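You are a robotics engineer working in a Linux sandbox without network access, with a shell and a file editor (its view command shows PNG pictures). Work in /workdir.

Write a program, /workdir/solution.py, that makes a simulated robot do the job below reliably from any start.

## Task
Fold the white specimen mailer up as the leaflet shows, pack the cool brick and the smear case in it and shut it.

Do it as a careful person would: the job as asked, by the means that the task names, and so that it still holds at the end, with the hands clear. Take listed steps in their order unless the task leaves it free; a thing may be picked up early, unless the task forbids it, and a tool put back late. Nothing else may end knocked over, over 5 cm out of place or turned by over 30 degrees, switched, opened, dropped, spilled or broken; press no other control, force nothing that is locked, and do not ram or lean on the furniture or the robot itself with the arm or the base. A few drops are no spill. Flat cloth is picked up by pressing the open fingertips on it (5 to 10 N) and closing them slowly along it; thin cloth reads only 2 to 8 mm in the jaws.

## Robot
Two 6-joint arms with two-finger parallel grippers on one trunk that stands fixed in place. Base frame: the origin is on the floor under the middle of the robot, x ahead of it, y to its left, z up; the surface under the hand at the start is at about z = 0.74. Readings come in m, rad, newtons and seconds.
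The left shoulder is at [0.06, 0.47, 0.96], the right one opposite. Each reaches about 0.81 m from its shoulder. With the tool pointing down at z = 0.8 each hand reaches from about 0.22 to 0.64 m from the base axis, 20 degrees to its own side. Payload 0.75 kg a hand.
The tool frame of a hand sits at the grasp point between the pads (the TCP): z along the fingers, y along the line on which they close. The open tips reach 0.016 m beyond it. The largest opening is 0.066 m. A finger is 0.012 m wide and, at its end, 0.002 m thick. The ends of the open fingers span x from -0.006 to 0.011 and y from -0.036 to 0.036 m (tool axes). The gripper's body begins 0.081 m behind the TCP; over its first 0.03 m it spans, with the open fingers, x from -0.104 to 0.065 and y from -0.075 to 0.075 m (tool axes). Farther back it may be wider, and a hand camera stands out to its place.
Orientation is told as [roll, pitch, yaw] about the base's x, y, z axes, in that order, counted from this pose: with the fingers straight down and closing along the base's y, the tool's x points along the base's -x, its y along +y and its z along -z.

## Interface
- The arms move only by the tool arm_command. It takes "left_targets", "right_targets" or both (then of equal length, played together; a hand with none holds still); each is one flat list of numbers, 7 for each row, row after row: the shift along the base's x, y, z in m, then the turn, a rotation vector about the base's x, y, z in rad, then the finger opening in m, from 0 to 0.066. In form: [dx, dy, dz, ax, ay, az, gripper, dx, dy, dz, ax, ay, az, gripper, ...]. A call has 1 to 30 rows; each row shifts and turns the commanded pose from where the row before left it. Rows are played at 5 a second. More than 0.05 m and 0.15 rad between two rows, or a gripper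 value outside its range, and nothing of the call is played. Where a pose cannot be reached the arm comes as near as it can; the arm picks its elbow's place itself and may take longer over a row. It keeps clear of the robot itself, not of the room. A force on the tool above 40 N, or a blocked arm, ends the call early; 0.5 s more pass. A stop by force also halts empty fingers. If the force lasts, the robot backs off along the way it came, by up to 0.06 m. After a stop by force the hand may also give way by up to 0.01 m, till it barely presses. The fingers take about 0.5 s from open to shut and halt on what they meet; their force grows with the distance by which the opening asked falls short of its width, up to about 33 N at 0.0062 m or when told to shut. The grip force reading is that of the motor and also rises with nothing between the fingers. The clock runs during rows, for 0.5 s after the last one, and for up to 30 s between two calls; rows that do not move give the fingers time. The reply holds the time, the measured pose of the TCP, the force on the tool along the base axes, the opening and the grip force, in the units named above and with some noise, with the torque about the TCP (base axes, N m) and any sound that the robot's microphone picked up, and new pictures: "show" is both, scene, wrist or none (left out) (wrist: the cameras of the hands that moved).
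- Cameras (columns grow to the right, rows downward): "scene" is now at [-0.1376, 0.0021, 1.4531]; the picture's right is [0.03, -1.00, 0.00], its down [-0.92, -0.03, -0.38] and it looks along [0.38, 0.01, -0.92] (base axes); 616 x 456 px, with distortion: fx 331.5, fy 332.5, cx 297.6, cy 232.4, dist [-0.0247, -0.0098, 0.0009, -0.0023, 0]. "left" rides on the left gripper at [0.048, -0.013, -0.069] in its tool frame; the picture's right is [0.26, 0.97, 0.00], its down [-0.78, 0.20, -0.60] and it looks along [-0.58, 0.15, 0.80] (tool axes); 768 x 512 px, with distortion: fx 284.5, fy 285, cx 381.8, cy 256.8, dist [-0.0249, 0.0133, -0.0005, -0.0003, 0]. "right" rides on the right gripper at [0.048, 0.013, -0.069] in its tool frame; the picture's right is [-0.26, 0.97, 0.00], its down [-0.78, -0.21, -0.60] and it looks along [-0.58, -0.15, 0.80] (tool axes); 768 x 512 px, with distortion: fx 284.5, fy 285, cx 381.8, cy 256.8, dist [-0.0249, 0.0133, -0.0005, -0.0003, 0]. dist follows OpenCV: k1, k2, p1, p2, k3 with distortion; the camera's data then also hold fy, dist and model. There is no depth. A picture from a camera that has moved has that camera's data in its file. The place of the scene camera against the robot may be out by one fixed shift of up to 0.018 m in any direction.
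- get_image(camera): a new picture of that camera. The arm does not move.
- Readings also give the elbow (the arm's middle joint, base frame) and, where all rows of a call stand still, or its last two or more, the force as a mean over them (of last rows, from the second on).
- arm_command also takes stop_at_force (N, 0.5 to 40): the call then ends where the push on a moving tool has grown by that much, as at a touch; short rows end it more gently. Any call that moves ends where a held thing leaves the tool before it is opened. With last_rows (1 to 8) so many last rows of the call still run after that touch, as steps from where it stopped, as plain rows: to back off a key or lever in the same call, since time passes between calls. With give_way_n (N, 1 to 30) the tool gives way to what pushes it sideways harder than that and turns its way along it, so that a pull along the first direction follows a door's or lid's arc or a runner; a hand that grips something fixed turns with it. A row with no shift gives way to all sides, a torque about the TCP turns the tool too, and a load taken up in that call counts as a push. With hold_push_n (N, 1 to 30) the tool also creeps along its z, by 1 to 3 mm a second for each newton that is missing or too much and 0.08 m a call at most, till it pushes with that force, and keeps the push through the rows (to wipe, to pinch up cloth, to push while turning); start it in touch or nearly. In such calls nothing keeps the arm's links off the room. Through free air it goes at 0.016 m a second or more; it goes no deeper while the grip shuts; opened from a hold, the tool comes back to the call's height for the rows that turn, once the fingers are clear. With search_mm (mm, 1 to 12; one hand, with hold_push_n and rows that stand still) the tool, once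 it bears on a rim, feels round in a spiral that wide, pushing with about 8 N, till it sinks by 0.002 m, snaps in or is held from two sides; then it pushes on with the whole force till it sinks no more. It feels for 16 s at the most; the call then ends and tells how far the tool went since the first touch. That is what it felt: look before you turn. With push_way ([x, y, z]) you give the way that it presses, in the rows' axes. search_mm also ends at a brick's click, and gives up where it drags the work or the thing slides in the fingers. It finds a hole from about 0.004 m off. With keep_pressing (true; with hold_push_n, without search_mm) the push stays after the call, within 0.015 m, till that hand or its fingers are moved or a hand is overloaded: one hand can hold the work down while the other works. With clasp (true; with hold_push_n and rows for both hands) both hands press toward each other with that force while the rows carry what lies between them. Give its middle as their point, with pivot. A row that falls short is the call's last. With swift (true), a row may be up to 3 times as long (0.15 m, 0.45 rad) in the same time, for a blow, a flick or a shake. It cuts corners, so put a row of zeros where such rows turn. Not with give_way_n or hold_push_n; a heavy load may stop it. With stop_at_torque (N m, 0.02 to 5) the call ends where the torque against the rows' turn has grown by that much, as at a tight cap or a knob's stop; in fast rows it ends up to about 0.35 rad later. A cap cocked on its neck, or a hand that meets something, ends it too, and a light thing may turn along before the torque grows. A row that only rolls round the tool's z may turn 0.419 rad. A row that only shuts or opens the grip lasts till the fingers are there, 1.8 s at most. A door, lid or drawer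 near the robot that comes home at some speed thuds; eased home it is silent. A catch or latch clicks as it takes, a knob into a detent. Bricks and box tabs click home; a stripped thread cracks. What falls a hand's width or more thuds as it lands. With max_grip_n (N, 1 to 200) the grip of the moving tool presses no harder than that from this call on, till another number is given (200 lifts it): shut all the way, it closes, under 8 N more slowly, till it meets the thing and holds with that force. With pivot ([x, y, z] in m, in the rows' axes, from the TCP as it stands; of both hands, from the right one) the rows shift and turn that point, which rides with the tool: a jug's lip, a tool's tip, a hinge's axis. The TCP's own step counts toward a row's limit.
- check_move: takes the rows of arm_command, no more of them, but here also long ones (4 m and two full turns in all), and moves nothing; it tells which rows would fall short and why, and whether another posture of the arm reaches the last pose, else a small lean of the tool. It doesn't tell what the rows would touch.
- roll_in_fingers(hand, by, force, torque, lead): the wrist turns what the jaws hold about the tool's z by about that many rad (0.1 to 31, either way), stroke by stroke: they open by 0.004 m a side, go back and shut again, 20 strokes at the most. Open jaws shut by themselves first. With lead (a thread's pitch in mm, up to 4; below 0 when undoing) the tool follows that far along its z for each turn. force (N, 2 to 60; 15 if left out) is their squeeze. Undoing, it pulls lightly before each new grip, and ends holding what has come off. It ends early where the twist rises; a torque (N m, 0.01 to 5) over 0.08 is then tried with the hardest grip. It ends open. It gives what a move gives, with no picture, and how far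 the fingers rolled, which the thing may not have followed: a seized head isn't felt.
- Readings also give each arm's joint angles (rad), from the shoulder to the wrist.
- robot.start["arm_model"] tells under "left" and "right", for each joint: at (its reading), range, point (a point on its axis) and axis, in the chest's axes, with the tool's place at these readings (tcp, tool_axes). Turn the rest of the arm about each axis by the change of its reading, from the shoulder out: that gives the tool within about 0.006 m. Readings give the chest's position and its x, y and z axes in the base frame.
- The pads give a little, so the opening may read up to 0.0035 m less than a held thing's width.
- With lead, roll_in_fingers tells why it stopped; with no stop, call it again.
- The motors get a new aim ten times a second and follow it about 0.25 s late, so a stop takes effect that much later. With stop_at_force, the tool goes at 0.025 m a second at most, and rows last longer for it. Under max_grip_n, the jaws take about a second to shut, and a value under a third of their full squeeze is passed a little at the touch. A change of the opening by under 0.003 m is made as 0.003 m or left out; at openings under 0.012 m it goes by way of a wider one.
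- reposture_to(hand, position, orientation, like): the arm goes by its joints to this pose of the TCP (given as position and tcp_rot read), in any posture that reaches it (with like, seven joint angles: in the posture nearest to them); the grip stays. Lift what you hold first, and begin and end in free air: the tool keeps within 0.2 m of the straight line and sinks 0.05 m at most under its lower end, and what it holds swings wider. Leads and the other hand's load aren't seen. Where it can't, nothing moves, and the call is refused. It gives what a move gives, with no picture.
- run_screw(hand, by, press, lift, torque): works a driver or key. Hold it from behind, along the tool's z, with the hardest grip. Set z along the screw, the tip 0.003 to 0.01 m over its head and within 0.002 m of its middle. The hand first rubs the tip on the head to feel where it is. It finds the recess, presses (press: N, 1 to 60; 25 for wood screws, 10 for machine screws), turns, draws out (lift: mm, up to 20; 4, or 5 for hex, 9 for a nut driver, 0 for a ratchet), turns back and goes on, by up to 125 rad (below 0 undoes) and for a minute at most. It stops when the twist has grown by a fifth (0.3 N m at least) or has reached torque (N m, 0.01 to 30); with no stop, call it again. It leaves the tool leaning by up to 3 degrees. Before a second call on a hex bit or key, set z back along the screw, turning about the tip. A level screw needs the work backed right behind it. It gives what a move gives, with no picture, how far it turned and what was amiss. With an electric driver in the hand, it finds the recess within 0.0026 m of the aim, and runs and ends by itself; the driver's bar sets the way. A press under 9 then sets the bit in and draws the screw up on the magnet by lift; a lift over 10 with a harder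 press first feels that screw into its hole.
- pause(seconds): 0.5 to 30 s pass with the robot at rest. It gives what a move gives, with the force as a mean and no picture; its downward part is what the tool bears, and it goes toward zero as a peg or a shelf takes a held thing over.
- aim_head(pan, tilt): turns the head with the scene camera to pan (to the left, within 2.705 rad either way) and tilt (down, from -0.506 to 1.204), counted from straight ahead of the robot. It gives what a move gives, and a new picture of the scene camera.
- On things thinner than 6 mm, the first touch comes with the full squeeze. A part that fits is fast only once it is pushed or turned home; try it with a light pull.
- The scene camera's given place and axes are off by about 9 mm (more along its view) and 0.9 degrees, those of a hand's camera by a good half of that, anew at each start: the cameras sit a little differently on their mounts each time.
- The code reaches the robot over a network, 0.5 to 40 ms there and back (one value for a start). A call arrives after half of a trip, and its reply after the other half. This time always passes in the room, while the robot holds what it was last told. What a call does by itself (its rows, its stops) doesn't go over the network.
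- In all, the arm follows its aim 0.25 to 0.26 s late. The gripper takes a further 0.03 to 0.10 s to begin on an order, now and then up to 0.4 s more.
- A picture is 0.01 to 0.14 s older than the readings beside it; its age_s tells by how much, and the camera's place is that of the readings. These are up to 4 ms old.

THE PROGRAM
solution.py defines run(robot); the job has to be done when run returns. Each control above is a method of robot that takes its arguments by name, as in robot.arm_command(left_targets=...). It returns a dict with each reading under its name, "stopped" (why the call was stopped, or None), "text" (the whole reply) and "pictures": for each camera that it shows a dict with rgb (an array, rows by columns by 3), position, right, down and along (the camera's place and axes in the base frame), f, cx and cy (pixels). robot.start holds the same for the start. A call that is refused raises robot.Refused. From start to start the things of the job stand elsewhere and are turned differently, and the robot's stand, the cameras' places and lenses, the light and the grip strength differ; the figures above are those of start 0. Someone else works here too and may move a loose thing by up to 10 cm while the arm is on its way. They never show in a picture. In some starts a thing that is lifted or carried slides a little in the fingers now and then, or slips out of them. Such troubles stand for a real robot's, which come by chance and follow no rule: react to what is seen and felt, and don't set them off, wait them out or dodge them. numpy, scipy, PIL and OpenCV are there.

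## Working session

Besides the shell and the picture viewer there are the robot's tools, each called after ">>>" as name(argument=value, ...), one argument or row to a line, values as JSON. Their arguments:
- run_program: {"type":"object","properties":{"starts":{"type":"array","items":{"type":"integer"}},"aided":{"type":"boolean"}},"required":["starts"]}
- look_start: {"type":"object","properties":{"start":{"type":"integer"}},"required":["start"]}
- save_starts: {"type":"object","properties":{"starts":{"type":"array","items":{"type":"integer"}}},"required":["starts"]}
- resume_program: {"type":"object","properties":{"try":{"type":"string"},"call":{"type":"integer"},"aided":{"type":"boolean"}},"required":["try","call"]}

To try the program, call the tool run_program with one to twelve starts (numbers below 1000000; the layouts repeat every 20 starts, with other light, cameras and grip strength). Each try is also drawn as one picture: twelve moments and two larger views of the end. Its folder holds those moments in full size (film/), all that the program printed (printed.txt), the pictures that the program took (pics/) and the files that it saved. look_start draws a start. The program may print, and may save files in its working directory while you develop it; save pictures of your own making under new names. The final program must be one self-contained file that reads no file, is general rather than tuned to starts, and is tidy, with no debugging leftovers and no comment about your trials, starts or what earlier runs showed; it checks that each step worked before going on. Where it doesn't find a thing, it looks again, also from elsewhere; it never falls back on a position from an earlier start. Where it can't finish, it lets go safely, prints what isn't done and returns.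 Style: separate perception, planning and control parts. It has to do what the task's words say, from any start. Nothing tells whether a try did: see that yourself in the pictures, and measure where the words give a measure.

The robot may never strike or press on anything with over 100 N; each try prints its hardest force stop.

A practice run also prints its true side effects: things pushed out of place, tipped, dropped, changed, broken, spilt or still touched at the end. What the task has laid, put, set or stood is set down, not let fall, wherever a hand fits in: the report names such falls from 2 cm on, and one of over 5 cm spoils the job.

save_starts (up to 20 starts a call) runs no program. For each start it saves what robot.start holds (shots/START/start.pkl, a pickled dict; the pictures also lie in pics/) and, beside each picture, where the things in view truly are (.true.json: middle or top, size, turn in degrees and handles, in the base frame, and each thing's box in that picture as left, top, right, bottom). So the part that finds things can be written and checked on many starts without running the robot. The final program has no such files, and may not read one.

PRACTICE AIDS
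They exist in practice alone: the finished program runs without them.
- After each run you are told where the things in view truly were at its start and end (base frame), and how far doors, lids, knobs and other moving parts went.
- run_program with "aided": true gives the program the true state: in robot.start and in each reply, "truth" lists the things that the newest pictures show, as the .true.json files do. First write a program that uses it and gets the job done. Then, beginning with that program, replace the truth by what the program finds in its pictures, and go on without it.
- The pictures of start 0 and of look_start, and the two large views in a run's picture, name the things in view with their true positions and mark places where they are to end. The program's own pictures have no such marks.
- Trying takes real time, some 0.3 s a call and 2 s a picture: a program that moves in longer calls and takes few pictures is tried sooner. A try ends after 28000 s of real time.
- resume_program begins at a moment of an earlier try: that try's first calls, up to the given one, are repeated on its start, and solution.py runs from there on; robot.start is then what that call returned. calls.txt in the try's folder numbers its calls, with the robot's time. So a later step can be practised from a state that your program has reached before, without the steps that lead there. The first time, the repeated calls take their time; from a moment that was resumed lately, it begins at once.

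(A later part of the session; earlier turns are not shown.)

```bash
cd /workdir && cat src/a_geometry.py src/c_control.py
```

```text
"""Folds the specimen mailer, packs the cool brick and the smear case, and shuts the lid."""
import re
from contextlib import suppress
from functools import cached_property, lru_cache

import cv2
import numpy as np
from scipy.optimize import least_squares
from scipy.spatial import ConvexHull
from scipy.spatial.transform import Rotation

# ======================================================================================
# Geometry: frames, the arms, the hands and the mailer
# ======================================================================================

MM = 0.001
HANDS = ("left", "right")
SIDE = {"left": 1, "right": -1}
OTHER = {"left": "right", "right": "left"}
TABLE_Z = 0.74
PLATFORM_FRONT, PLATFORM_TOP = 0.201, 0.848                            # the robot's own deck, with a margin
LEAFLET_FOOT, LEAFLET_LEAN, LEAFLET_TOP = 0.60, np.radians(29), 1.02   # the hands stay on this side of the leaflet
OPEN = 0.066
TIP = np.array([3.5 * MM, 0, 16.5 * MM])
TIP_EDGES, TIP_THICKNESS = (-2 * MM, 9 * MM), 1.5 * MM


class Setback(Exception):
    """An attempt went wrong in a way that another attempt may mend."""


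class Unfinished(Exception):
    """A step of the job could not be done."""


def mm(*values):
    return np.array(values, float) * MM


def rot_x(a):
    c, s = np.cos(a), np.sin(a)
    return np.array([[1.0, 0, 0], [0, c, -s], [0, s, c]])


def rot_y(a):
    c, s = np.cos(a), np.sin(a)
    return np.array([[c, 0, s], [0, 1.0, 0], [-s, 0, c]])


def rot_z(a):
    c, s = np.cos(a), np.sin(a)
    return np.array([[c, -s, 0], [s, c, 0], [0, 0, 1.0]])


def rot_vec(v):
    return cv2.Rodrigues(np.asarray(v, float))[0]


def vec_rot(matrix):
    return Rotation.from_matrix(matrix).as_rotvec()


def unit(v):
    v = np.asarray(v, float)
    return v / np.linalg.norm(v)


def dots(a, b):
    return (a * b).sum(-1)


def wrap(angle):
    return (angle + np.pi) % (2 * np.pi) - np.pi


class Pose:
    """A rigid placement: rotation matrix R and position p."""

    def __init__(self, p=(0, 0, 0), R=None):
        self.p = np.array(p, float)
        self.R = np.eye(3) if R is None else np.array(R, float)

    def __matmul__(self, other):
        if isinstance(other, Pose):
            return Pose(self.p + self.R @ other.p, self.R @ other.R)
        return np.asarray(other, float) @ self.R.T + self.p

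    def inverse(self):
        return Pose(-self.R.T @ self.p, self.R.T)

    def shifted(self, by):
        return Pose(self.p + by, self.R)

    def toward(self, other, share):
        turn = vec_rot(other.R @ self.R.T)
        return Pose(self.p + share * (other.p - self.p), rot_vec(share * turn) @ self.R)

    def gap(self, other):
        """Distance and angle to another pose."""
        return np.linalg.norm(other.p - self.p), np.linalg.norm(vec_rot(other.R @ self.R.T))

    def near(self, other, distance, angle):
        return all(np.less(self.gap(other), (distance, angle)))


def nudge(six):
    """The small pose change given by a rotation vector and a shift."""
    return Pose(six[3:6], rot_vec(six[:3]))


def table_pose(x, y, yaw, z=TABLE_Z):
    return Pose((x, y, z), rot_z(yaw))


def yaw_of(pose):
    return np.arctan2(pose.R[1, 0], pose.R[0, 0])


# ---- the arms ----

FINGERS_DOWN = np.diag([-1.0, 1.0, -1.0])
UPPER_ARM, FOREARM, FOREARM_RADIUS, WRIST_TO_TCP = np.array([0.05955, 0, 0.3]), 0.3, 0.045, 0.2
JOINT_RANGE = np.array([[-3.054, 3.054], [-1.815, 1.221], [0.035, 3.106],
                        [-3.054, 3.054], [-1.832, 2.199], [-3.054, 3.054]])


def shoulder(hand):
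    return np.array([0.06, 0.47 * SIDE[hand], 0.96])


def arm_chain(hand, q):
    """Tool pose, and a point on each joint's axis with that axis, at joint angles q."""
    s = -SIDE[hand]
    waist = rot_z(s * q[0])
    upper = waist @ rot_y(q[1])
    fore = upper @ rot_y(q[2])
    rolled = fore @ rot_z(s * q[3])
    tool = rolled @ rot_y(q[4]) @ rot_z(s * q[5])
    root = shoulder(hand)
    elbow = root + upper @ UPPER_ARM
    wrist = elbow + FOREARM * fore[:, 2]
    points = np.array([root, root, elbow, wrist, wrist, wrist])
    axes = np.array([(0, 0, s), waist[:, 1], waist[:, 1], s * fore[:, 2], rolled[:, 1], s * tool[:, 2]])
    return Pose(wrist + WRIST_TO_TCP * tool[:, 2], tool), points, axes


def forward(hand, q):
    return arm_chain(hand, q)[0]


def inverse(hand, pose, like=None):
    """Elbow-up joint angles for a tool pose, with the wrist posture nearest to `like`; None if too far."""
    s = -SIDE[hand]
    wrist = pose.p - WRIST_TO_TCP * pose.R[:, 2] - shoulder(hand)
    upper, bend = np.linalg.norm(UPPER_ARM), np.arctan2(UPPER_ARM[0], UPPER_ARM[2])
    cosine = (wrist @ wrist - upper ** 2 - FOREARM ** 2) / (2 * upper * FOREARM)
    if abs(cosine) > 1:
        return None
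    heading, elbow = np.arctan2(wrist[1], wrist[0]), np.arccos(cosine)
    lift = (np.arctan2(np.hypot(wrist[0], wrist[1]), wrist[2]) - bend
            - np.arctan2(FOREARM * np.sin(elbow), upper + FOREARM * cosine))
    rest = (rot_z(heading) @ rot_y(lift + elbow + bend)).T @ pose.R
    roll, pitch = np.arctan2(rest[1, 2], rest[0, 2]), np.arccos(np.clip(rest[2, 2], -1, 1))
    spin = np.arctan2(rest[2, 1], -rest[2, 0])
    plain = np.array([s * heading, lift, elbow + bend, s * roll, pitch, s * spin])
    if like is None:
        return plain
    flipped = np.r_[plain[:3], wrap(plain[3] + np.pi), -pitch, wrap(plain[5] + np.pi)]
    return min(plain, flipped, key=lambda q: np.abs(q - like).sum())


def joint_margin(q):
    return min((q - JOINT_RANGE[:, 0]).min(), (JOINT_RANGE[:, 1] - q).min())


def weight_torques(hand, q):
    """Rough torque of the arm's own weight about each joint."""
    tool, points, axes = arm_chain(hand, q)
    lumps = ((0.8, (points[1] + points[2]) / 2, 1), (0.9, (points[2] + points[4]) / 2, 2),
             (0.9, (points[4] + tool.p) / 2, 5))
    torques = np.zeros(6)
    for mass, centre, last in lumps:
        arm = centre - points[:last + 1]
        torques[:last + 1] += 9.8 * mass * (arm[:, 0] * axes[:last + 1, 1] - arm[:, 1] * axes[:last + 1, 0])
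    return torques


def jacobian(hand, q, point=(0, 0, 0)):
    """Speed of a point of the tool (three rows) and turn of the tool (three rows) for each joint."""
    tool, points, axes = arm_chain(hand, q)
    return np.vstack([np.cross(axes, tool @ point - points).T, axes.T])


# ---- the hands ----

class Solid:
    """A convex part of the hand, spanned by boxes that are given as ranges of x, y and z in mm."""

    def __init__(self, *boxes):
        corners = mm(*[(a, b, c) for x, y, z in boxes for a in x for b in y for c in z])
        hull = ConvexHull(corners)
        self.planes = np.unique(hull.equations.round(7), axis=0)
        edges = {tuple(sorted(face[[k, k - 1]])) for face in hull.simplices for k in range(3)}
        skin = np.vstack([np.linspace(corners[a], corners[b], int(np.linalg.norm(corners[a] - corners[b]) / 0.025) + 2)
                          for a, b in edges])
        self.skin = np.unique(skin.round(4), axis=0)

    def distances(self, points):
        return (points @ self.planes[:, :3].T + self.planes[:, 3]).max(1)

    def hides(self, eye, points):
        outside = self.planes[:, :3] @ eye + self.planes[:, 3]
        rate = (points - eye) @ self.planes[:, :3].T + 1e-12
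        entry, leaving = np.where(rate < 0, -outside / rate, 0).max(1), np.where(rate > 0, -outside / rate, 1).min(1)
        return (entry < leaving) & (outside.max() > 2 * MM)

    def last_exit(self, points, way):
        """How far the points must go that way till the last of them has left the solid."""
        rate = self.planes[:, :3] @ way + 1e-9
        crossing = -(points @ self.planes[:, :3].T + self.planes[:, 3]) / rate
        entry, leaving = crossing[:, rate < 0].max(1), crossing[:, rate > 0].min(1)
        return leaving[entry < leaving].max(initial=0.0)


@lru_cache(None)
def hand_solids(hand, opening_mm):
    half, lens = opening_mm / 2, -13 * SIDE[hand]
    sections = (((-2, 9), 2, 16.5), ((-17, 17), 20, -20), ((-24, 25), 30, -40), ((-25, 25), 40, -81))
    fingers = [Solid(*[(x, (s * half, s * (half + thick)), (z,)) for x, thick, z in sections]) for s in (1, -1)]
    return fingers + [Solid(((-35, 22), (-75, 75), (-81, -120))),
                      Solid(((-120, -57), (-21, 21), (-87, -135)), ((-30,), (-21, 21), (-100, -135))),
                      Solid(((36, 65), (lens - 16, lens + 16), (-62, -110)), ((20,), (lens - 16, lens + 16), (-81, -110))),
                      Solid(((-38, 38), (-38, 38), (-120, -235)))]


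def hand_skin(hand, tool, opening):
    return tool @ np.vstack([solid.skin for solid in hand_solids(hand, round(opening / MM))])


# ---- the mailer: u runs from the front wall to the lid, v to the left, w up ----

CARD = 2.8 * MM
BASE_U, BASE_V = 56.5 * MM, 98.2 * MM
EAR_V, TOP_V, INNER_V, INNER_END = 94.8 * MM, 156.4 * MM, 163.1 * MM, 220.4 * MM
LID_U, TUCK_U, TUCK_END, WING_V = 114.4 * MM, 224.4 * MM, 276.9 * MM, 87.2 * MM


class Panel:
    """One flat piece of the blank: its outline (mm), and the crease that joins it to its parent."""

    def __init__(self, parent, pivot, axis, outline):
        self.parent = parent
        self.pivot = np.array([pivot[0], pivot[1], CARD / 2])
        self.axis = np.array([axis[0], axis[1], 0.0])
        points = np.array(outline, float) * MM
        ahead = np.roll(points, -1, 0)
        anticlockwise = (points[:, 0] * ahead[:, 1] - points[:, 1] * ahead[:, 0]).sum() > 0
        self.outline = points if anticlockwise else points[::-1]


def blank_panels():
    def both_sides(half):
        return half + [(u, -v) for u, v in half[::-1]]

    def both_ends(half):
        return half + [(-u, v) for u, v in half[::-1]]

    ear = [(59.5, 94.8), (59.5, 144.3), (63.5, 148.2), (96.7, 148.2), (110.8, 123.1), (112.6, 94.8)]
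    wing = [(117.2, 87.2), (118.8, 96), (122.6, 104), (129, 112), (137.8, 120), (149.6, 128.4),
            (163.7, 136.6), (200.9, 136.6), (218.4, 87.2)]
    panels = {
        "base": Panel(None, (0, 0), (1, 0), both_sides([(-56.5, 98.2), (56.5, 98.2)])),
        "front": Panel("base", (-BASE_U, 0), (0, 1), both_sides(
            [(-104.2, 3), (-107.5, 8.3), (-114.7, 11), (-114.7, 96.3), (-56.5, 96.3)])),
        "back": Panel("base", (BASE_U, 0), (0, -1), both_sides([(56.5, 96.3), (114.4, 96.3)])),
        "lid": Panel("back", (LID_U, 0), (0, -1), both_sides([(114.4, 88.3), (224.4, 88.3)])),
        "tuck": Panel("lid", (TUCK_U, 0), (0, -1), both_sides(
            [(224.4, 82.7), (255, 82.7), (263.5, 81), (270.5, 76.3), (275.2, 69.3), (276.9, 61)])),
    }
    for side, s in SIDE.items():
        def add(name, parent, v, outline):
            panels[f"{side} {name}"] = Panel(parent, (0, s * v), (s, 0), [(a, s * b) for a, b in outline])

        add("front ear", "front", EAR_V, [(-u, v) for u, v in ear])
        add("back ear", "back", EAR_V, ear)
        add("wing", "lid", WING_V, wing)
        add("outer", "base", BASE_V, both_ends([(58, 98.2), (58, 156.4)]))
        add("top", f"{side} outer", TOP_V, both_ends([(54, 156.4), (54, 163.1)]))
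        add("inner", f"{side} top", INNER_V, both_ends([(54, 163.1), (50.8, 220.4)]))
    return panels


PANELS = blank_panels()
CREASES = [name for name in PANELS if name != "base"]


def panel_poses(angles):
    """Where each panel is in the mailer's frame, for crease angles in degrees (flat where not given)."""
    poses = {"base": Pose()}
    for name in CREASES:
        panel = PANELS[name]
        turn = rot_vec(panel.axis * np.radians(angles.get(name, 0.0)))
        poses[name] = poses[panel.parent] @ Pose(panel.pivot - turn @ panel.pivot, turn)
    return poses


def inside_polygon(outline, points):
    a, b = outline[None], np.roll(outline, -1, 0)[None]
    x, y = points[:, :1], points[:, 1:2]
    straddles = (a[..., 1] > y) != (b[..., 1] > y)
    crossing = a[..., 0] + (y - a[..., 1]) * (b[..., 0] - a[..., 0]) / (b[..., 1] - a[..., 1] + 1e-12)
    return (straddles & (x < crossing)).sum(1) % 2 == 1


@lru_cache(None)
def panel_points(name):
    """Points spread over a panel and along its outline, halfway through the card."""
    outline = PANELS[name].outline
    low, high = outline.min(0) + 5 * MM, outline.max(0)
    grid = np.mgrid[low[0]:high[0]:12 * MM, low[1]:high[1]:12 * MM].reshape(2, -1).T
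    rim = [np.linspace(a, b, int(np.linalg.norm(b - a) / (6 * MM)) + 2)[1:]
           for a, b in zip(outline, np.roll(outline, -1, 0))]
    points = np.vstack([grid[inside_polygon(outline, grid)], *rim])
    return np.c_[points, np.full(len(points), CARD / 2)]


class Mailer:
    """The mailer's pose on the table and the angles of its creases."""

    def __init__(self, pose, angles=None):
        self.pose = pose
        self.angles = {**dict.fromkeys(CREASES, 0.0), **(angles or {})}

    def bent(self, angles):
        return Mailer(self.pose, {**self.angles, **angles})

    def panels(self):
        return {name: self.pose @ pose for name, pose in panel_poses(self.angles).items()}

    def points(self):
        return np.vstack([pose @ panel_points(name) for name, pose in self.panels().items()])


class Item:
    """A flat block to be packed; the x axis of its pose runs along its length."""

    def __init__(self, name, colour, size):
        self.name, self.colour, self.size = name, colour, size
        self.pose = None       # where it lies, if that is known
        self.hand = None       # the hand that carries it
        self.grip = None       # that hand's pose in the item's frame

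    def points(self):
        return self.pose @ (np.mgrid[-0.5:0.5:9j, -0.5:0.5:5j, 1:1:1j].reshape(3, -1).T * self.size)

    def solid(self):
        """The carried item as a part of the hand."""
        corners = self.grip.inverse() @ (np.mgrid[-0.5:0.5:2j, -0.5:0.5:2j, 0:1:2j].reshape(3, -1).T * self.size)
        return Solid(*corners[:, :, None] / MM)


# ======================================================================================
# Control
# ======================================================================================

MOVING_JOINTS = [0, 1, 3, 4, 5, 6]
MOST_ROWS = 30


class Arm:
    """One soft arm: where it is, what it was last told, and how far its joints trail their command."""

    SAG = np.array([0, 2.6, 2.0, 0, 3.0, 0]) * 1e-3            # rad for each N m of weight
    DRAG = np.array([2.5, 3.2, 4.0, 2.6, 3.6, 3.2]) * 1e-3     # rad, against the joint's motion
    STIFFNESS = np.array([60.0, 260, 210, 30, 60, 10])         # N m for each rad
    GIVE = 0.2                                                 # share of the strain that the joints really move
    DRAG_BY_LOAD = np.array([0, 1.4, 1.05, 0, 0, 0]) * 1e-3

    def __init__(self, hand, reply):
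        self.hand = hand
        self.read(reply)
        self.aim = self.reading
        self.grip = OPEN
        self.sense = np.zeros(6)
        self.restart()

    def read(self, reply):
        def value(name):
            return np.array(reply[f"{self.hand}_{name}"], float)

        self.reading = Pose(value("position"), Rotation.from_euler("xyz", value("tcp_rot")).as_matrix() @ FINGERS_DOWN)
        coarse = value("joint angles")[MOVING_JOINTS]
        off = forward(self.hand, coarse)
        error = np.r_[(self.reading.p - off.p) / 0.1e-3, vec_rot(self.reading.R @ off.R.T) / 0.5e-3]
        slopes = jacobian(self.hand, coarse) / np.array([0.1e-3] * 3 + [0.5e-3] * 3)[:, None]
        self.joints = coarse + np.linalg.solve(slopes.T @ slopes + np.eye(6) / 1.5e-3 ** 2, slopes.T @ error)
        self.width, self.force = float(value("width")), value("contact_force")

    def lead(self, q, sense):
        """How far the command must be ahead of joint angles q that are moving in that sense."""
        load = weight_torques(self.hand, q)
        return -self.SAG * load + (self.DRAG + self.DRAG_BY_LOAD * np.abs(load)) * sense

    def commands(self, joint_path, pushes):
        """The aims that make the joints follow the path while the fingertips push with the given forces."""
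        aims = []
        self.travel = np.zeros(6)
        self.holding &= np.allclose(joint_path[-1], self.goal, atol=1e-4)
        for q, push in zip(joint_path, pushes):
            strain = jacobian(self.hand, q, TIP)[:3].T @ push / self.STIFFNESS
            moved = q + self.GIVE * strain - self.turning_point
            going = (np.abs(moved) > 1.2e-3) | (moved * self.sense > 0)
            sense = np.where(going, np.sign(moved), self.sense)
            self.travel = np.where(sense == self.sense, self.travel, 0) + np.abs(moved) * going
            self.turning_point, self.sense = self.turning_point + moved * going, sense
            aims.append(forward(self.hand, q + self.lead(q, self.sense) + strain))
            self.goal, self.push = q, np.array(push, float)
        return aims

    def restart(self):
        """Plans the next move from where the arm is, not from where it was sent."""
        self.goal, self.turning_point, self.push, self.holding = self.joints, self.joints, np.zeros(3), False

    def halt(self):
        """After a stop the command is the pose then measured, under which the arm has since sagged."""
        load = weight_torques(self.hand, self.joints)
        sagged = np.maximum(self.SAG * np.abs(load) - 0.5 * (self.DRAG + self.DRAG_BY_LOAD * np.abs(load)), 0)
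        self.aim = forward(self.hand, self.joints - np.sign(load) * sagged)

    def learn(self):
        """After a move through free air, corrects the record of the command by where the arm came to rest."""
        told = inverse(self.hand, self.aim, self.joints)
        implied = self.joints + self.lead(self.joints, self.sense)
        if told is None or abs(self.joints[4]) < 0.15:
            self.aim = self.aim.toward(forward(self.hand, implied), 0.5)
        else:
            missed = implied - told
            trust = np.where((self.travel > 6e-3) | (np.abs(missed) > 0.012), 0.85, 0.4)
            self.aim = forward(self.hand, told + trust * missed)
        self.restart()


class Rig:
    """The robot's two arms and its cameras, in true coordinates."""

    def __init__(self, robot):
        self.robot = robot
        self.reply = robot.start
        self.calibration = Calibration()
        self.arms = {hand: Arm(hand, robot.start) for hand in HANDS}
        self.sounds = []

    def take(self, reply):
        self.reply = reply
        for heard in re.findall(r"heard: (.*)", reply["text"]):
            self.sounds += heard.split(", ")
        for arm in self.arms.values():
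            arm.read(reply)

    def joints(self, hand):
        return self.arms[hand].joints + self.calibration.offsets(hand)

    def tool(self, hand):
        return forward(hand, self.joints(hand))

    def goal(self, hand):
        return forward(hand, self.arms[hand].goal + self.calibration.offsets(hand))

    def look(self, camera):
        picture = self.robot.get_image(camera=camera)["pictures"][camera]
        arm = self.arms.get(camera)
        view = View(camera, picture, arm.joints, arm.reading) if arm else View(camera, picture)
        view.pose = view.expected = self.calibration.camera_pose(view)
        view.hands = {hand: (self.tool(hand), self.arms[hand].width) for hand in HANDS}
        return view

    def solve_path(self, hand, poses):
        path, q = [], self.joints(hand)
        for pose in poses:
            q = inverse(hand, pose, q)
            if q is None or joint_margin(q - self.calibration.offsets(hand)) < 0.02:
                raise Setback(f"the {hand} hand cannot reach {np.round(pose.p, 3)}")
            path.append(q)
        return path

    def play(self, joint_paths, grips=None, free=True, pushes=None, **options):
        """Plays paths of true joint angles, one entry a row; `grips` holds an opening or one for each row."""
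        count = max(len(path) for path in joint_paths.values())
        rows = {}
        for hand, path in joint_paths.items():
            arm = self.arms[hand]
            path = [q - self.calibration.offsets(hand) for q in path]
            grip = np.atleast_1d((grips or {}).get(hand, arm.grip))
            aims = arm.commands(path, np.broadcast_to((pushes or {}).get(hand, np.zeros(3)), (len(path), 3)))
            rows[hand] = [(aims[min(k, len(aims) - 1)], grip[min(k, len(grip) - 1)]) for k in range(count)]
        self.run_rows(rows, options)
        if free:
            for hand in joint_paths:
                self.arms[hand].learn()

    def run_rows(self, rows, options):
        """Sends rows of (aim, opening), going on after stops that mean no harm."""
        stops = 0
        while len(next(iter(rows.values()))):
            rows = self.within_limits(rows)
            count = len(next(iter(rows.values())))
            resting = {hand: [(arm.aim, arm.grip)] * count for hand, arm in self.arms.items() if hand not in rows}
            before = {hand: arm.reading for hand, arm in self.arms.items()}
            played = MOST_ROWS
            trouble = self.send({hand: part[:played] for hand, part in rows.items()}, options)
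            if trouble:
                stop = re.search(r"row (\d+) \((left|right) hand\)", trouble)
                stops += 1 if "held thing left" in trouble else 4
                if stop is None or stops > 12 or not self.harmless(trouble, stop.group(2), before):
                    for arm in self.arms.values():
                        arm.restart()
                    raise Setback(trouble.split(";")[0])
                played, rows = int(stop.group(1)) - 1, {**rows, **resting}
            rows = {hand: part[played:] for hand, part in rows.items()}

    def harmless(self, trouble, hand, before):
        """Whether a stop came of card slipping between the jaws, or of a jolt to a hand that only holds the work down."""
        arm = self.arms[hand]
        jolt = "force on the tool" in trouble and arm.holding and arm.reading.near(before[hand], 4 * MM, 0.03)
        return jolt or "held thing left" in trouble

    def within_limits(self, rows):
        """Splits rows that are too long for the robot."""
        split = {hand: [] for hand in rows}
        before = {hand: self.arms[hand].aim for hand in rows}
        for step in zip(*rows.values()):
            step = dict(zip(rows, step))
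            parts = max(int(np.max(np.divide(before[hand].gap(aim), (0.048, 0.145)))) + 1
                        for hand, (aim, _) in step.items())
            for hand, (aim, grip) in step.items():
                split[hand] += [(before[hand].toward(aim, (k + 1) / parts), grip) for k in range(parts)]
                before[hand] = aim
        return split

    def send(self, rows, options):
        """Sends one call's rows, and gives the reason if they were not played as asked."""
        targets, last = {}, {}
        for hand, part in rows.items():
            flat, before = [], self.arms[hand].aim
            for aim, grip in part:
                flat += [*(aim.p - before.p), *vec_rot(aim.R @ before.R.T), np.clip(grip, 0, OPEN)]
                before = aim
            targets[f"{hand}_targets"], last[hand] = [float(x) for x in flat], (before, float(flat[-1]))
        try:
            self.take(self.robot.arm_command(show="none", **targets, **options))
        except self.robot.Refused as refusal:
            return f"a move was refused: {refusal}"
        for hand in rows:
            self.arms[hand].aim, self.arms[hand].grip = last[hand]
        short = [hand for hand in rows if f"{hand} hand out of reach" in self.reply["text"]]
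        for hand in HANDS if self.reply["stopped"] else short:
            self.arms[hand].halt()
        return self.reply["stopped"] or (f"the {short[0]} hand fell short" if short else None)

    def follow(self, paths, grips=None, step=4 * MM, free=False, pushes=None, **options):
        """Leads the hands in straight lines through their lists of poses, in step with each other.

        `grips` and `pushes` hold one value for a hand, or one for each of its poses.
        """
        count = max(len(path) for path in paths.values())

        def padded(values):
            return list(values) + [values[-1]] * (count - len(values))

        knots = {hand: [(self.goal(hand), self.arms[hand].grip, self.arms[hand].push)] + list(zip(
            padded(path), padded(np.atleast_1d((grips or {}).get(hand, self.arms[hand].grip))),
            padded(np.reshape((pushes or {}).get(hand, np.zeros(3)), (-1, 3))))) for hand, path in paths.items()}
        dense = {hand: [] for hand in paths}
        for k in range(count):
            parts = max(int(np.max(np.divide(own[k][0].gap(own[k + 1][0]), (step, min(0.13, 9 * step))))) + 1
                        for own in knots.values())
            for hand, own in knots.items():
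                (pose, grip, push), (next_pose, next_grip, next_push) = own[k:k + 2]
                dense[hand] += [(pose.toward(next_pose, s), grip + s * (next_grip - grip), push + s * (next_push - push))
                                for s in np.arange(1, parts + 1) / parts]
        self.play({hand: self.solve_path(hand, [row[0] for row in rows]) for hand, rows in dense.items()},
                  {hand: [row[1] for row in rows] for hand, rows in dense.items()}, free,
                  {hand: [row[2] for row in rows] for hand, rows in dense.items()}, **options)

    def swing(self, hand, joint_path, opening):
        """Swings a hand through free air along a path of joint angles, easing into its end."""
        tail = [joint_path[-2] + share * (joint_path[-1] - joint_path[-2]) for share in (0.7, 1.0)]
        self.play({hand: joint_path[1:-1] + tail}, {hand: opening})

    def grip(self, openings, rows=3, **options):
        self.run_rows({hand: [(self.arms[hand].aim, width)] * rows for hand, width in openings.items()}, options)
```

```bash
cd /workdir && cat src/d_plan.py
```

```text
# ======================================================================================
# Planning
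# ======================================================================================

def rpy_pose(position, roll, pitch, yaw):
    return Pose(position, rot_z(yaw) @ rot_y(pitch) @ rot_x(roll) @ FINGERS_DOWN)


def parked(hand):
    return rpy_pose((0.30, 0.40 * SIDE[hand], 1.0), 0, 0, 0)


def attitude(lean_u, lean_v, yaw):
    """Fingers down, turned by `yaw`, with the wrist leaning toward u and v; all in degrees.

    At no yaw the fingers close along v and the camera is on the robot's side.
    """
    return rot_vec(np.radians([-lean_v, lean_u, 0])) @ rot_z(np.radians(yaw)) @ FINGERS_DOWN


def lowest_corner(R, opening=0.0, outward=None):
    """The lowest corner of the fingertips (tool frame); of one pad only if the way `outward` to it is given."""
    sides = (1, -1) if outward is None else (np.sign(R[:, 1] @ outward),)
    across = opening / 2 + (TIP_THICKNESS if outward is None else 0)
    corners = np.array([(x, s * across, TIP[2]) for x in TIP_EDGES for s in sides])
    return corners[np.argmin(corners @ R[2])]


def placed(point, R, contact=TIP):
    """The tool pose that has `contact` (tool frame) at `point`."""
    return Pose(np.asarray(point, float) - R @ contact, R)


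def survey_poses(hand, blank):
    """Hand poses from which the camera sees the blank, in postures that differ in every joint."""
    s = SIDE[hand]
    shift = np.clip(s * blank.p[1], -0.02, 0.12)
    spots = [(0.30, 0.10, 0.93, 0, 0, 0.5), (0.33, 0.08, 0.92, -0.6, 0, 0), (0.30, 0.08, 0.84, -0.15, -0.3, -0.3),
             (0.36, 0.24, 0.87, -0.55, 0, -1.57), (0.33, 0.15, 0.96, 0.1, 0.2, -1.57),
             (0.44, 0.17, 0.90, -0.2, 0.3, -2.1), (0.42, 0.11, 0.92, -0.35, 0, -2.8)]
    return [rpy_pose((x, s * (y + shift), z), s * roll, pitch, s * yaw) for x, y, z, roll, pitch, yaw in spots]


def watching(hand):
    """A hand's pose, in the mailer's frame, from which its camera sees all of the mailer."""
    s = SIDE[hand]
    return placed(mm(-65, 140 * s, 175), attitude(-8, 32 * s, -30 * s))


def touching(point, R, opening=0.0):
    """The tool pose with the middle of the fingertips over `point` and their lowest corner at its height."""
    pose = placed(point, R)
    return pose.shifted((0, 0, point[2] - (pose @ lowest_corner(R, opening))[2]))


def ease(hand, pose):
    """How far an arm stays from its limits at a pose."""
    q = inverse(hand, pose)
    return -1.0 if q is None else min(joint_margin(q), q[4] - 0.1, q[2] - 0.3)


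def block_grips(hand):
    """A hand's poses in the frame of a flat block: across its upper half, leaning along it."""
    s = SIDE[hand]
    return [Pose(R=rot_z(turn)) @ touching(mm(0, 0, 4.5), attitude(0, lean * s, -90 * s), OPEN)
            for lean in (16, 24, 8, 3) for turn in (-np.pi / 2, np.pi / 2)]


def fingertip_poses(hand):
    """A shut hand's poses with its tip on the origin."""
    s = SIDE[hand]
    return [touching(np.zeros(3), attitude(lean_u, lean_v * s, -90 * s)) for lean_u in (0, 15, -15, 30, -30, 42) for lean_v in (10, 30)]


def easiest(room, frame, poses, opening):
    """Of poses given in a frame, the first that is easy for the arm and keeps the hand clear; None if none will do."""
    def comfort(pose):
        pose = frame @ pose
        reach = min(0.25, *(ease(room.hand, pose.shifted((0, 0, z))) for z in (0, 0.08)))
        return reach if reach > 0 and room.gap(inverse(room.hand, pose), opening) > 0 else 0

    best = max(poses, key=comfort)
    return best if comfort(best) > 0.06 else None


def lookout_poses(hand):
    """Hand poses from which the camera sees, between them, all of the hand's half of the table."""
    s = SIDE[hand]
    return [rpy_pose((x, s * y, 0.98), 0, 0, s * yaw)
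            for x, y, yaw in ((0.30, 0.40, 0), (0.33, 0.30, -1.5), (0.36, 0.12, -1.6), (0.40, 0.30, -2.8))]


# ---- touching the card ----

def against(angles, name, spot, R, opening=0.0, finger=None):
    """The tool pose with a fingertip at `spot` (u, v in mm) of a panel's outer face, backed off till it only touches.

    All is in the mailer's frame. With an open hand, `finger` points from its middle to the finger that touches.
    """
    panel = panel_poses(angles)[name]
    outward = -panel.R[:, 2]
    sides = (1, -1) if finger is None else (int(np.sign(R[:, 1] @ finger)),)
    tips = np.array([(x, s * (opening / 2 + y), TIP[2]) for x in TIP_EDGES for s in sides for y in (0, TIP_THICKNESS)])
    pose = placed(panel @ mm(*spot, 0), R, tips.mean(0))
    points = pose.inverse() @ (panel @ (panel_points(name) * (1, 1, 0)))
    fingers = hand_solids("left", round(opening / MM))
    depths = [fingers[(1 - s) // 2].last_exit(points, -R.T @ outward) for s in sides]
    return pose.shifted(max(*depths, ((tips.mean(0) - tips) @ R.T @ outward).max()) * outward)


def under_edge(angles, name, spot, R, opening, finger, depth=0.0):
    """The tool pose with one pad on the lower rim of a panel at `spot`, `depth` from the pad's tip."""
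    return placed(panel_poses(angles)[name] @ mm(*spot, 0), R, lowest_corner(R, opening, finger) - (0, 0, depth))


def wing_pinch(back, lid, twist=0, wing=0, front=0, depth=30, ramp=0, opening=CARD):
    """The right hand's pose round the lid's right wing, with the mailer tipped over its front crease by `front`."""
    poses = panel_poses({"back": back, "lid": lid, "right wing": wing, "front": front})
    pad = np.array([TIP[0], -opening / 2, TIP[2] - depth * MM])
    pose = poses["front"].inverse() @ poses["right wing"] @ placed(mm(178, -136.6, 0), attitude(0, ramp - 90, 0), pad)
    return pose @ Pose(R=rot_z(np.radians(twist)))


def front_push(angle, lean, opening):
    """The right hand's pose with its near pad on the outside of the front wall."""
    wall, R = panel_poses({"front": angle})["front"], rot_y(np.radians(lean)) @ attitude(0, -12, 90)
    corner = lowest_corner(R, opening, (-1, 0, 0))
    pose, side = placed(wall @ mm(-101, 40, 0), R, corner), np.sign(corner[1])
    overlap = side * (pose.inverse() @ (wall @ mm(-114.7, 40, 0)))[1] - opening / 2
    return pose.shifted(max(overlap, 0) * side * R[:, 1])


def wall_grip(hand, height, rock=0):
    """A hand's pose astride its side wall, with the fingertips at that height (mm), rocked inward by so many degrees."""
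    s = SIDE[hand]
    middle = mm(-5, 95 * s, (60 + height) / 2)
    return Pose(middle, rot_x(np.radians(s * rock))) @ placed(mm(0, 0, (height - 60) / 2), attitude(-18, 0, 0))


def flap_angles(side, outer, top, inner):
    return {f"{side} outer": outer, f"{side} top": top, f"{side} inner": inner}


def between(knots, parts):
    """The rows of a table with evenly spaced rows put in."""
    knots = np.array(knots, float)
    return np.vstack([knots[:1]] + [np.linspace(a, b, parts + 1)[1:] for a, b in zip(knots, knots[1:])])


# ---- keeping clear ----

class Room:
    """What a hand and its load must keep clear of: the furniture, the given points, and the other hand."""

    def __init__(self, hand, points, other_joints, other_opening, load=None):
        self.hand = hand
        self.carried = [load.solid()] if load else []
        other = hand_skin(OTHER[hand], forward(OTHER[hand], other_joints), other_opening)
        self.points = np.vstack([points, other])
        self.margins = np.r_[np.full(len(points), CARD / 2), np.full(len(other), 12 * MM)]

    def gap(self, q, opening):
        tool, joints, _ = arm_chain(self.hand, q)
        solids = hand_solids(self.hand, round(opening / MM)) + self.carried
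        x, _, z = (tool @ np.vstack([solid.skin for solid in solids])).T
        leaflet = (LEAFLET_FOOT - x) * np.cos(LEAFLET_LEAN) + (z - TABLE_Z) * np.sin(LEAFLET_LEAN)
        gaps = [z.min() - TABLE_Z, np.maximum(x - PLATFORM_FRONT, z - PLATFORM_TOP).min(),
                np.maximum(leaflet, z - LEAFLET_TOP).min()]
        elbow, forearm = joints[2], joints[3] - joints[2]
        along = np.clip((self.points - elbow) @ forearm / FOREARM ** 2, 0, 1)
        gaps.append(np.linalg.norm(self.points - elbow - along[:, None] * forearm, axis=1).min() - FOREARM_RADIUS)
        local = tool.inverse() @ self.points
        near = np.linalg.norm(local - (0, 0, -0.1), axis=1) < 0.19
        if near.any():
            gaps += [(solid.distances(local[near]) - self.margins[near]).min() for solid in solids]
        return min(gaps)


def joint_line(start, end):
    """Joint angles from `start` (left out) to `end`, one row apart."""
    count = 1 + int(np.max(np.abs(end - start) / (0.05, 0.06, 0.08, 0.12, 0.1, 0.12)))
    return list(np.linspace(start, end, count + 1)[1:])


def plan_transit(room, start, end, opening):
    """The shortest of several joint paths from `start` to `end` that keeps well clear of everything."""
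    hand = room.hand

    def escapes(q):
        pose = forward(hand, q)
        shifts = [(0, 0, rise) for rise in (0.04, 0.09, 0.16)]
        shifts += [-back * pose.R[:, 2] for back in (0.05, 0.11)]
        shifts += [(-back, SIDE[hand] * out, rise) for back in (0, 0.05) for out, rise in ((0.08, 0.08), (0.15, 0.14))]
        found = [inverse(hand, pose.shifted(shift)) for shift in shifts]
        return [[]] + [[via] for via in found if via is not None and joint_margin(via) > 0.08 and via[4] > 0.2]

    ends = [(forward(hand, q).p, room.gap(q, opening)) for q in (start, end)]
    known = {}

    def spare(a, b):
        """By how much the line from a to b has more room than is asked for; less is asked near the path's ends."""
        key = a.tobytes() + b.tobytes()
        if key not in known:
            known[key] = 0.0
            for q in joint_line(a, b):
                place = forward(hand, q).p
                asked = min([18 * MM] + [gap - 3 * MM + 0.15 * np.linalg.norm(place - p) for p, gap in ends])
                known[key] = min(known[key], room.gap(q, opening) - asked)
                if known[key] < -12 * MM:
                    break
        return known[key]

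    aside = inverse(hand, parked(hand))
    routes = [[start, *out, *middle, *back, end] for out in escapes(start) for back in escapes(end) for middle in ([], [aside])]
    routes.sort(key=lambda route: sum(len(joint_line(a, b)) + 2 for a, b in zip(route, route[1:])))
    best, most = None, -12 * MM
    for route in routes:
        least = 0.0
        for a, b in zip(route, route[1:]):
            least = min(least, spare(a, b))
            if least <= most:
                break
        if least > most:
            best, most = route, least
        if most >= 0:
            break
    if best is None:
        raise Setback(f"no free way for the {hand} hand")
    return [start] + [q for a, b in zip(best, best[1:]) for q in joint_line(a, b)]
```

```bash
cd /workdir && cat src/e_job.py
```

```text
# ======================================================================================
# Basic skills
# ======================================================================================

class Workbench:
    """The rig together with what is known of the things on the table: looking, and the basic moves."""

    def __init__(self, rig):
        self.rig = rig
        self.mailer = None                               # as last seen, and as the moves since should have left it
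        self.last_seen = dict.fromkeys(CREASES, 0.0)     # its creases when it was last measured
        self.certainty = 0.0                             # the share of its edges that were then found
        self.items = [Item("cool brick", "blue", mm(100, 52, 16)), Item("smear case", "red", mm(84, 40, 16))]

    @property
    def angles(self):
        return self.mailer.angles

    # ---- looking ----

    def find_blank(self):
        """The scene camera's view of the flat blank, and roughly where that lies."""
        middle = table_pose(0.35, 0, 0)
        for pan, tilt in ((0.0, 0.95), (0.35, 1.05), (-0.35, 1.05)):
            self.rig.take(self.rig.robot.aim_head(pan=pan, tilt=tilt))
            self.wait(0.5)
            view = self.rig.look("scene")
            _, du, dv, turn, _ = match_blank(view, middle, 0.3, np.radians(np.arange(-60, 61, 4)))
            blank = middle @ table_pose(du, dv, turn, 0)
            sighting = Sighting(view, blank)
            if sighting.good:
                return sighting, blank
        raise Setback("the flat mailer is not to be seen")

    def survey(self):
        """Finds the flat blank and uses it to calibrate the arms and the cameras."""
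        rig = self.rig
        self.park()
        first, blank = self.find_blank()
        sightings = [first]
        for hand in HANDS:
            for pose in survey_poses(hand, blank):
                self.move(hand, pose, OPEN)
                self.wait(0.5)
                sightings.append(Sighting(rig.look(hand), blank))
            self.move(hand, parked(hand))
        if Sighting(rig.look("scene"), blank).camera.inverse().gap(first.camera.inverse())[0] > 6 * MM:
            raise Setback("the mailer was moved")
        sightings = [sighting for sighting in sightings if sighting.good]
        blank, strains = rig.calibration.solve(sightings, blank)
        for arm in rig.arms.values():
            arm.restart()
        agreeing = [sighting.view.camera for sighting, strain in zip(sightings, strains) if strain < 3]
        self.note("strains", strains.round(1))
        if min(agreeing.count(hand) for hand in HANDS) < 4:
            raise Setback("the pictures of the mailer do not agree")
        self.mailer = Mailer(blank)

    def measure(self, *creases):
        """Updates the mailer's pose and the given creases from the scene camera and the hands that stand back."""
        cameras = [hand for hand in HANDS
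                   if self.rig.tool(hand).near(self.mailer.pose @ watching(hand), 0.08, 0.5) and not self.load(hand)]
        views = [self.rig.look(camera) for camera in ("scene", *cameras)]
        mailer, self.certainty = track_mailer(views, shape_guesses(self.mailer, self.last_seen), creases)
        if self.certainty < 0.45:
            raise Setback("the mailer is not to be seen")
        self.mailer, self.last_seen = mailer, dict(mailer.angles)

    def confirm_place(self):
        """Makes sure that nobody has moved the mailer while a hand was on its way."""
        mailer = locate_mailer(self.rig.look("scene"), self.mailer)
        if mailer is not None and not mailer.pose.near(self.mailer.pose, 5 * MM, 0.05):
            self.mailer = mailer
            raise Setback("the mailer was moved")

    def find(self, item):
        """Searches the table for an item with the scene camera, then with the hands' cameras."""
        self.park()
        for camera, pose in [("scene", None)] + [(hand, pose) for hand in HANDS for pose in lookout_poses(hand)]:
            if pose is not None:
                self.move(OTHER[camera], parked(OTHER[camera]))
                self.move(camera, pose)
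            item.pose = locate_item(self.rig.look(camera), item, np.array([0.38, 0, TABLE_Z]), (0.16, 0.6))
            if item.pose is not None:
                return
        raise Setback(f"the {item.name} is not to be seen")

    # ---- moving through free air ----

    def room(self, hand, but=None):
        things = [thing for thing in [self.mailer, *self.items] if thing not in (None, but) and thing.pose is not None]
        points = np.vstack([np.zeros((0, 3))] + [thing.points() for thing in things])
        other = OTHER[hand]
        return Room(hand, points, self.rig.joints(other), self.rig.arms[other].width, self.load(hand))

    def move(self, hand, pose, opening=None):
        """Takes a hand to a pose, round everything that is in the way."""
        arm = self.rig.arms[hand]
        opening = arm.grip if opening is None else opening
        end = inverse(hand, pose)
        if end is None or joint_margin(end) < 0.04:
            raise Setback(f"the {hand} hand cannot reach {np.round(pose.p, 3)}")
        self.rig.swing(hand, plan_transit(self.room(hand), self.rig.joints(hand), end, max(opening, arm.width)), opening)

    def move_both(self, poses):
        """Opens the hands and takes them to their poses, first the one that has reached farther across."""
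        for hand in sorted(poses, key=lambda hand: SIDE[hand] * (self.rig.tool(hand) @ mm(0, 0, -100) - poses[hand].p)[1]):
            if not self.rig.tool(hand).near(poses[hand], 0.02, 0.15):
                self.move(hand, poses[hand], None if self.load(hand) else OPEN)

    def stand_back(self, *hands):
        self.move_both({hand: self.mailer.pose @ watching(hand) for hand in hands})

    def park(self):
        self.move_both({hand: parked(hand) for hand in HANDS})

    def slide(self, hand, *shifts):
        """Shifts a hand in straight lines, each shift counted from where it is now."""
        start = self.rig.goal(hand)
        self.rig.follow({hand: [start.shifted(shift) for shift in shifts]}, step=12 * MM, free=True)

    def draw_back(self, hand, distance):
        self.slide(hand, -distance * self.rig.goal(hand).R[:, 2])

    def withdraw(self):
        """After a setback: lets go of the card and takes the hands out of the work, the higher one first."""
        rig = self.rig
        for hand in sorted(HANDS, key=lambda hand: -rig.tool(hand).p[2]):
            arm = rig.arms[hand]
            arm.restart()
            if self.room(hand).gap(rig.joints(hand), arm.width) < 15 * MM:
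                with suppress(Setback):
                    if arm.grip < arm.width - MM and not self.load(hand):
                        rig.grip({hand: arm.width + 0.015}, max_grip_n=200)
                    back = -rig.goal(hand).R[:, 2] + (0, 0, 0.2)
                    self.slide(hand, 0.01 * back, 0.065 * back)

    def wait(self, seconds):
        self.rig.take(self.rig.robot.pause(seconds=seconds))

    # ---- touching ----

    def lead(self, hand, poses, step_mm, pushes=None, openings=None, free=False):
        """Leads one hand through poses given in the mailer's frame, as are the pushes."""
        frame = self.mailer.pose
        self.rig.follow({hand: [frame @ pose for pose in poses]}, None if openings is None else {hand: openings},
                        step_mm * MM, free, None if pushes is None else {hand: np.array(pushes) @ frame.R.T})

    def trail(self, hand):
        """How far a hand's fingertips are from where they were sent."""
        return self.rig.tool(hand) @ TIP - self.rig.goal(hand) @ TIP

    def relax(self, hand):
        self.rig.follow({hand: [self.rig.tool(hand)]})

    def insist(self, hand):
        """Pushes harder till a loaded hand no longer trails sideways, where the arm is soft; gives the push."""
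        rig, goal = self.rig, self.rig.goal(hand)
        sideways = unit(np.cross((0, 0, 1), goal.p - shoulder(hand)))
        for _ in range(4):
            trail = self.trail(hand) @ sideways
            if abs(trail) < 1.5 * MM:
                break
            rig.follow({hand: [goal] * 2}, pushes={hand: rig.arms[hand].push - np.clip(200 * trail, -2, 2) * sideways})
        return self.mailer.pose.R.T @ rig.arms[hand].push

    def land(self, poses, force):
        """Sets fingertips down from just above and presses; gives how far above its pose each hand came to rest."""
        rig, rises = self.rig, dict.fromkeys(poses, 0.0)
        rig.follow({hand: [pose.shifted(mm(0, 0, 6))] for hand, pose in poses.items()}, step=6 * MM, free=True)
        for share in (0.3, 1, 1, 1):
            rig.follow({hand: [pose.shifted((0, 0, rises[hand]))] * 3 for hand, pose in poses.items()}, step=2 * MM,
                       pushes={hand: [(0, 0, -share * force), (0, 0, -(1 + share) / 2 * force), (0, 0, -force)]
                               for hand in poses})
            rises = {hand: rise + self.trail(hand)[2] for hand, rise in rises.items()}
            if max(abs(self.trail(hand)[2]) for hand in poses) < MM:
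                break
        for hand in poses:
            rig.arms[hand].holding = True
        self.note("landed", {hand: round(rise / MM, 1) for hand, rise in rises.items()})
        return rises

    def approach(self, hand, pose, opening):
        """Brings a hand to a pose in the frame of the mailer, which nothing holds yet."""
        self.move(hand, self.mailer.pose @ pose, opening)
        self.confirm_place()

    def hold(self, hand, u, v, R, opening=0.0, force=13):
        """Holds the mailer down at a point of a panel that lies flat."""
        pose = touching(mm(u, v, CARD / MM), R, opening)
        self.approach(hand, pose.shifted(mm(0, 0, 25)), opening)
        self.land({hand: self.mailer.pose @ pose}, force)

    def bear_on_wall(self, hand, u, v, lean):
        """Presses on the top of a finished side wall with the side of a finger."""
        s = SIDE[hand]
        pose = touching(mm(u, v * s, 61.5), attitude(0, lean * s, 0))
        self.approach(hand, pose.shifted(mm(0, 5 * s, 22)), 0.0)
        self.land({hand: self.mailer.pose @ pose}, 11)

    def lead_braced(self, hand, poses, step_mm, pushes):
        """Leads a hand that pushes along the table, while the holding hand, soft sideways, leans against that push."""
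        rig, holder, frame = self.rig, OTHER[hand], self.mailer.pose
        pushes, held = np.array(pushes) @ frame.R.T, rig.goal(holder)
        sideways = unit(np.cross((0, 0, 1), held.p - shoulder(holder)))
        braces = -0.45 * np.outer(pushes @ sideways, sideways) + rig.arms[holder].push * (0, 0, 1)
        rig.follow({hand: [frame @ pose for pose in poses], holder: [held]}, step=step_mm * MM,
                   pushes={hand: pushes, holder: braces})

    def lift_off(self, *hands):
        start = {hand: self.rig.tool(hand) for hand in hands}
        self.rig.follow({hand: [self.rig.goal(hand), start[hand].shifted(mm(0, 0, 4)), start[hand].shifted(mm(0, 0, 25))]
                         for hand in hands}, step=10 * MM, free=True)

    def pinch(self, hand):
        """Shuts the jaws on a panel."""
        self.rig.grip({hand: 0.0})
        self.check_pinch(hand)

    def check_pinch(self, hand):
        if self.rig.arms[hand].width < 0.8 * MM:
            raise Setback(f"the {hand} hand does not hold the card")

    def pinch_wall(self, hand):
        """Holds the mailer by a finished side wall; gives the hand's pose in the mailer's frame."""
        pose = placed(mm(-22, SIDE[hand] * 95, 32), attitude(-28, 0, 0))
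        self.approach(hand, pose @ Pose(mm(0, 0, -55)), 0.034)
        self.lead(hand, [pose], 8, free=True)
        self.pinch(hand)
        return pose

    def let_go_wall(self, hand):
        self.relax(hand)
        self.rig.grip({hand: 0.03})
        self.draw_back(hand, 0.055)

    # ---- carrying the items ----

    def load(self, hand):
        """The item that a hand carries, if it is still between the jaws."""
        for item in self.items:
            if item.hand == hand:
                if abs(self.rig.arms[hand].width - item.size[1]) < 7 * MM:
                    return item
                item.hand = None
        return None

    def check_load(self, hand, item):
        if self.load(hand) is not item:
            raise Setback(f"the {item.name} is not in the jaws")

    def pick(self, item):
        """Takes an item from where it lies, unless a hand carries it already."""
        if item.hand and self.load(item.hand):
            return
        if item.pose is None:
            self.find(item)
        rig, hand = self.rig, "left" if item.pose.p[1] > 0 else "right"
        grip = self.reach_over(item, hand)
        grasp = item.pose @ grip
        rig.follow({hand: [grasp.shifted(mm(0, 0, 65)), grasp.shifted(mm(0, 0, 25))]}, step=12 * MM, free=True)
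        rig.follow({hand: [grasp]}, step=4 * MM)
        rig.grip({hand: 0.0}, rows=2, max_grip_n=14)
        item.pose, item.hand, item.grip = None, hand, grip
        self.check_load(hand, item)

    def reach_over(self, item, hand):
        """Brings the open hand over an item, following it if it is found elsewhere; gives the grip to take."""
        for _ in range(6):
            expected = item.pose
            grip = easiest(self.room(hand, but=item), expected, block_grips(hand), OPEN)
            if grip is None:
                self.nudge(item, hand)
                continue
            grasp = expected @ grip
            self.move(hand, grasp.shifted(mm(0, 0, 80) + 0.025 * grasp.R[:, 0] * (1, 1, 0)), OPEN)
            self.look_at(item, hand)
            if item.pose.near(expected, 10 * MM, 0.2):
                return grip
        raise Setback(f"the {hand} hand finds no grip on the {item.name}")

    def nudge(self, item, hand):
        """Drags an item that lies too cramped for the jaws toward open table, with a fingertip on its top."""
        top = Pose(item.pose @ (0, 0, item.size[2]))
        touch = easiest(self.room(hand, but=item), top, fingertip_poses(hand), 0.0)
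        if touch is None:
            raise Setback(f"the {hand} hand cannot get at the {item.name}")
        way = unit(((0.38, 0.4 * SIDE[hand], 0) - top.p) * (1, 1, 0))
        self.move(hand, (top @ touch).shifted(mm(0, 0, 30)), 0.0)
        self.land({hand: top @ touch}, 5)
        self.rig.follow({hand: [self.rig.goal(hand).shifted(0.06 * way)]}, step=5 * MM, pushes={hand: 2 * way - (0, 0, 5)})
        item.pose = item.pose.shifted(0.06 * way)
        self.lift_off(hand)

    def look_at(self, item, camera):
        """Updates the pose of an item from a camera that has it in view."""
        expected, item.pose = item.pose, locate_item(self.rig.look(camera), item, item.pose.p, 0.1)
        if item.pose is None:
            raise Setback(f"the {item.name} is not where it was")
        if item.pose.R[:, 0] @ expected.R[:, 0] < 0:
            item.pose = item.pose @ Pose(R=rot_z(np.pi))

    def set_down(self, item, pose):
        """Lowers a carried item from above `pose` till it rests, lets go of it and looks where it lies."""
        hand = item.hand
        self.check_load(hand, item)
        self.land({hand: pose @ item.grip}, 3)
        self.check_load(hand, item)
        self.rig.grip({hand: self.rig.arms[hand].width + 7 * MM}, max_grip_n=200)
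        item.pose, item.hand = pose, None
        self.slide(hand, mm(0, 0, 30), mm(-8, 0, 80))
        self.look_at(item, hand)
```

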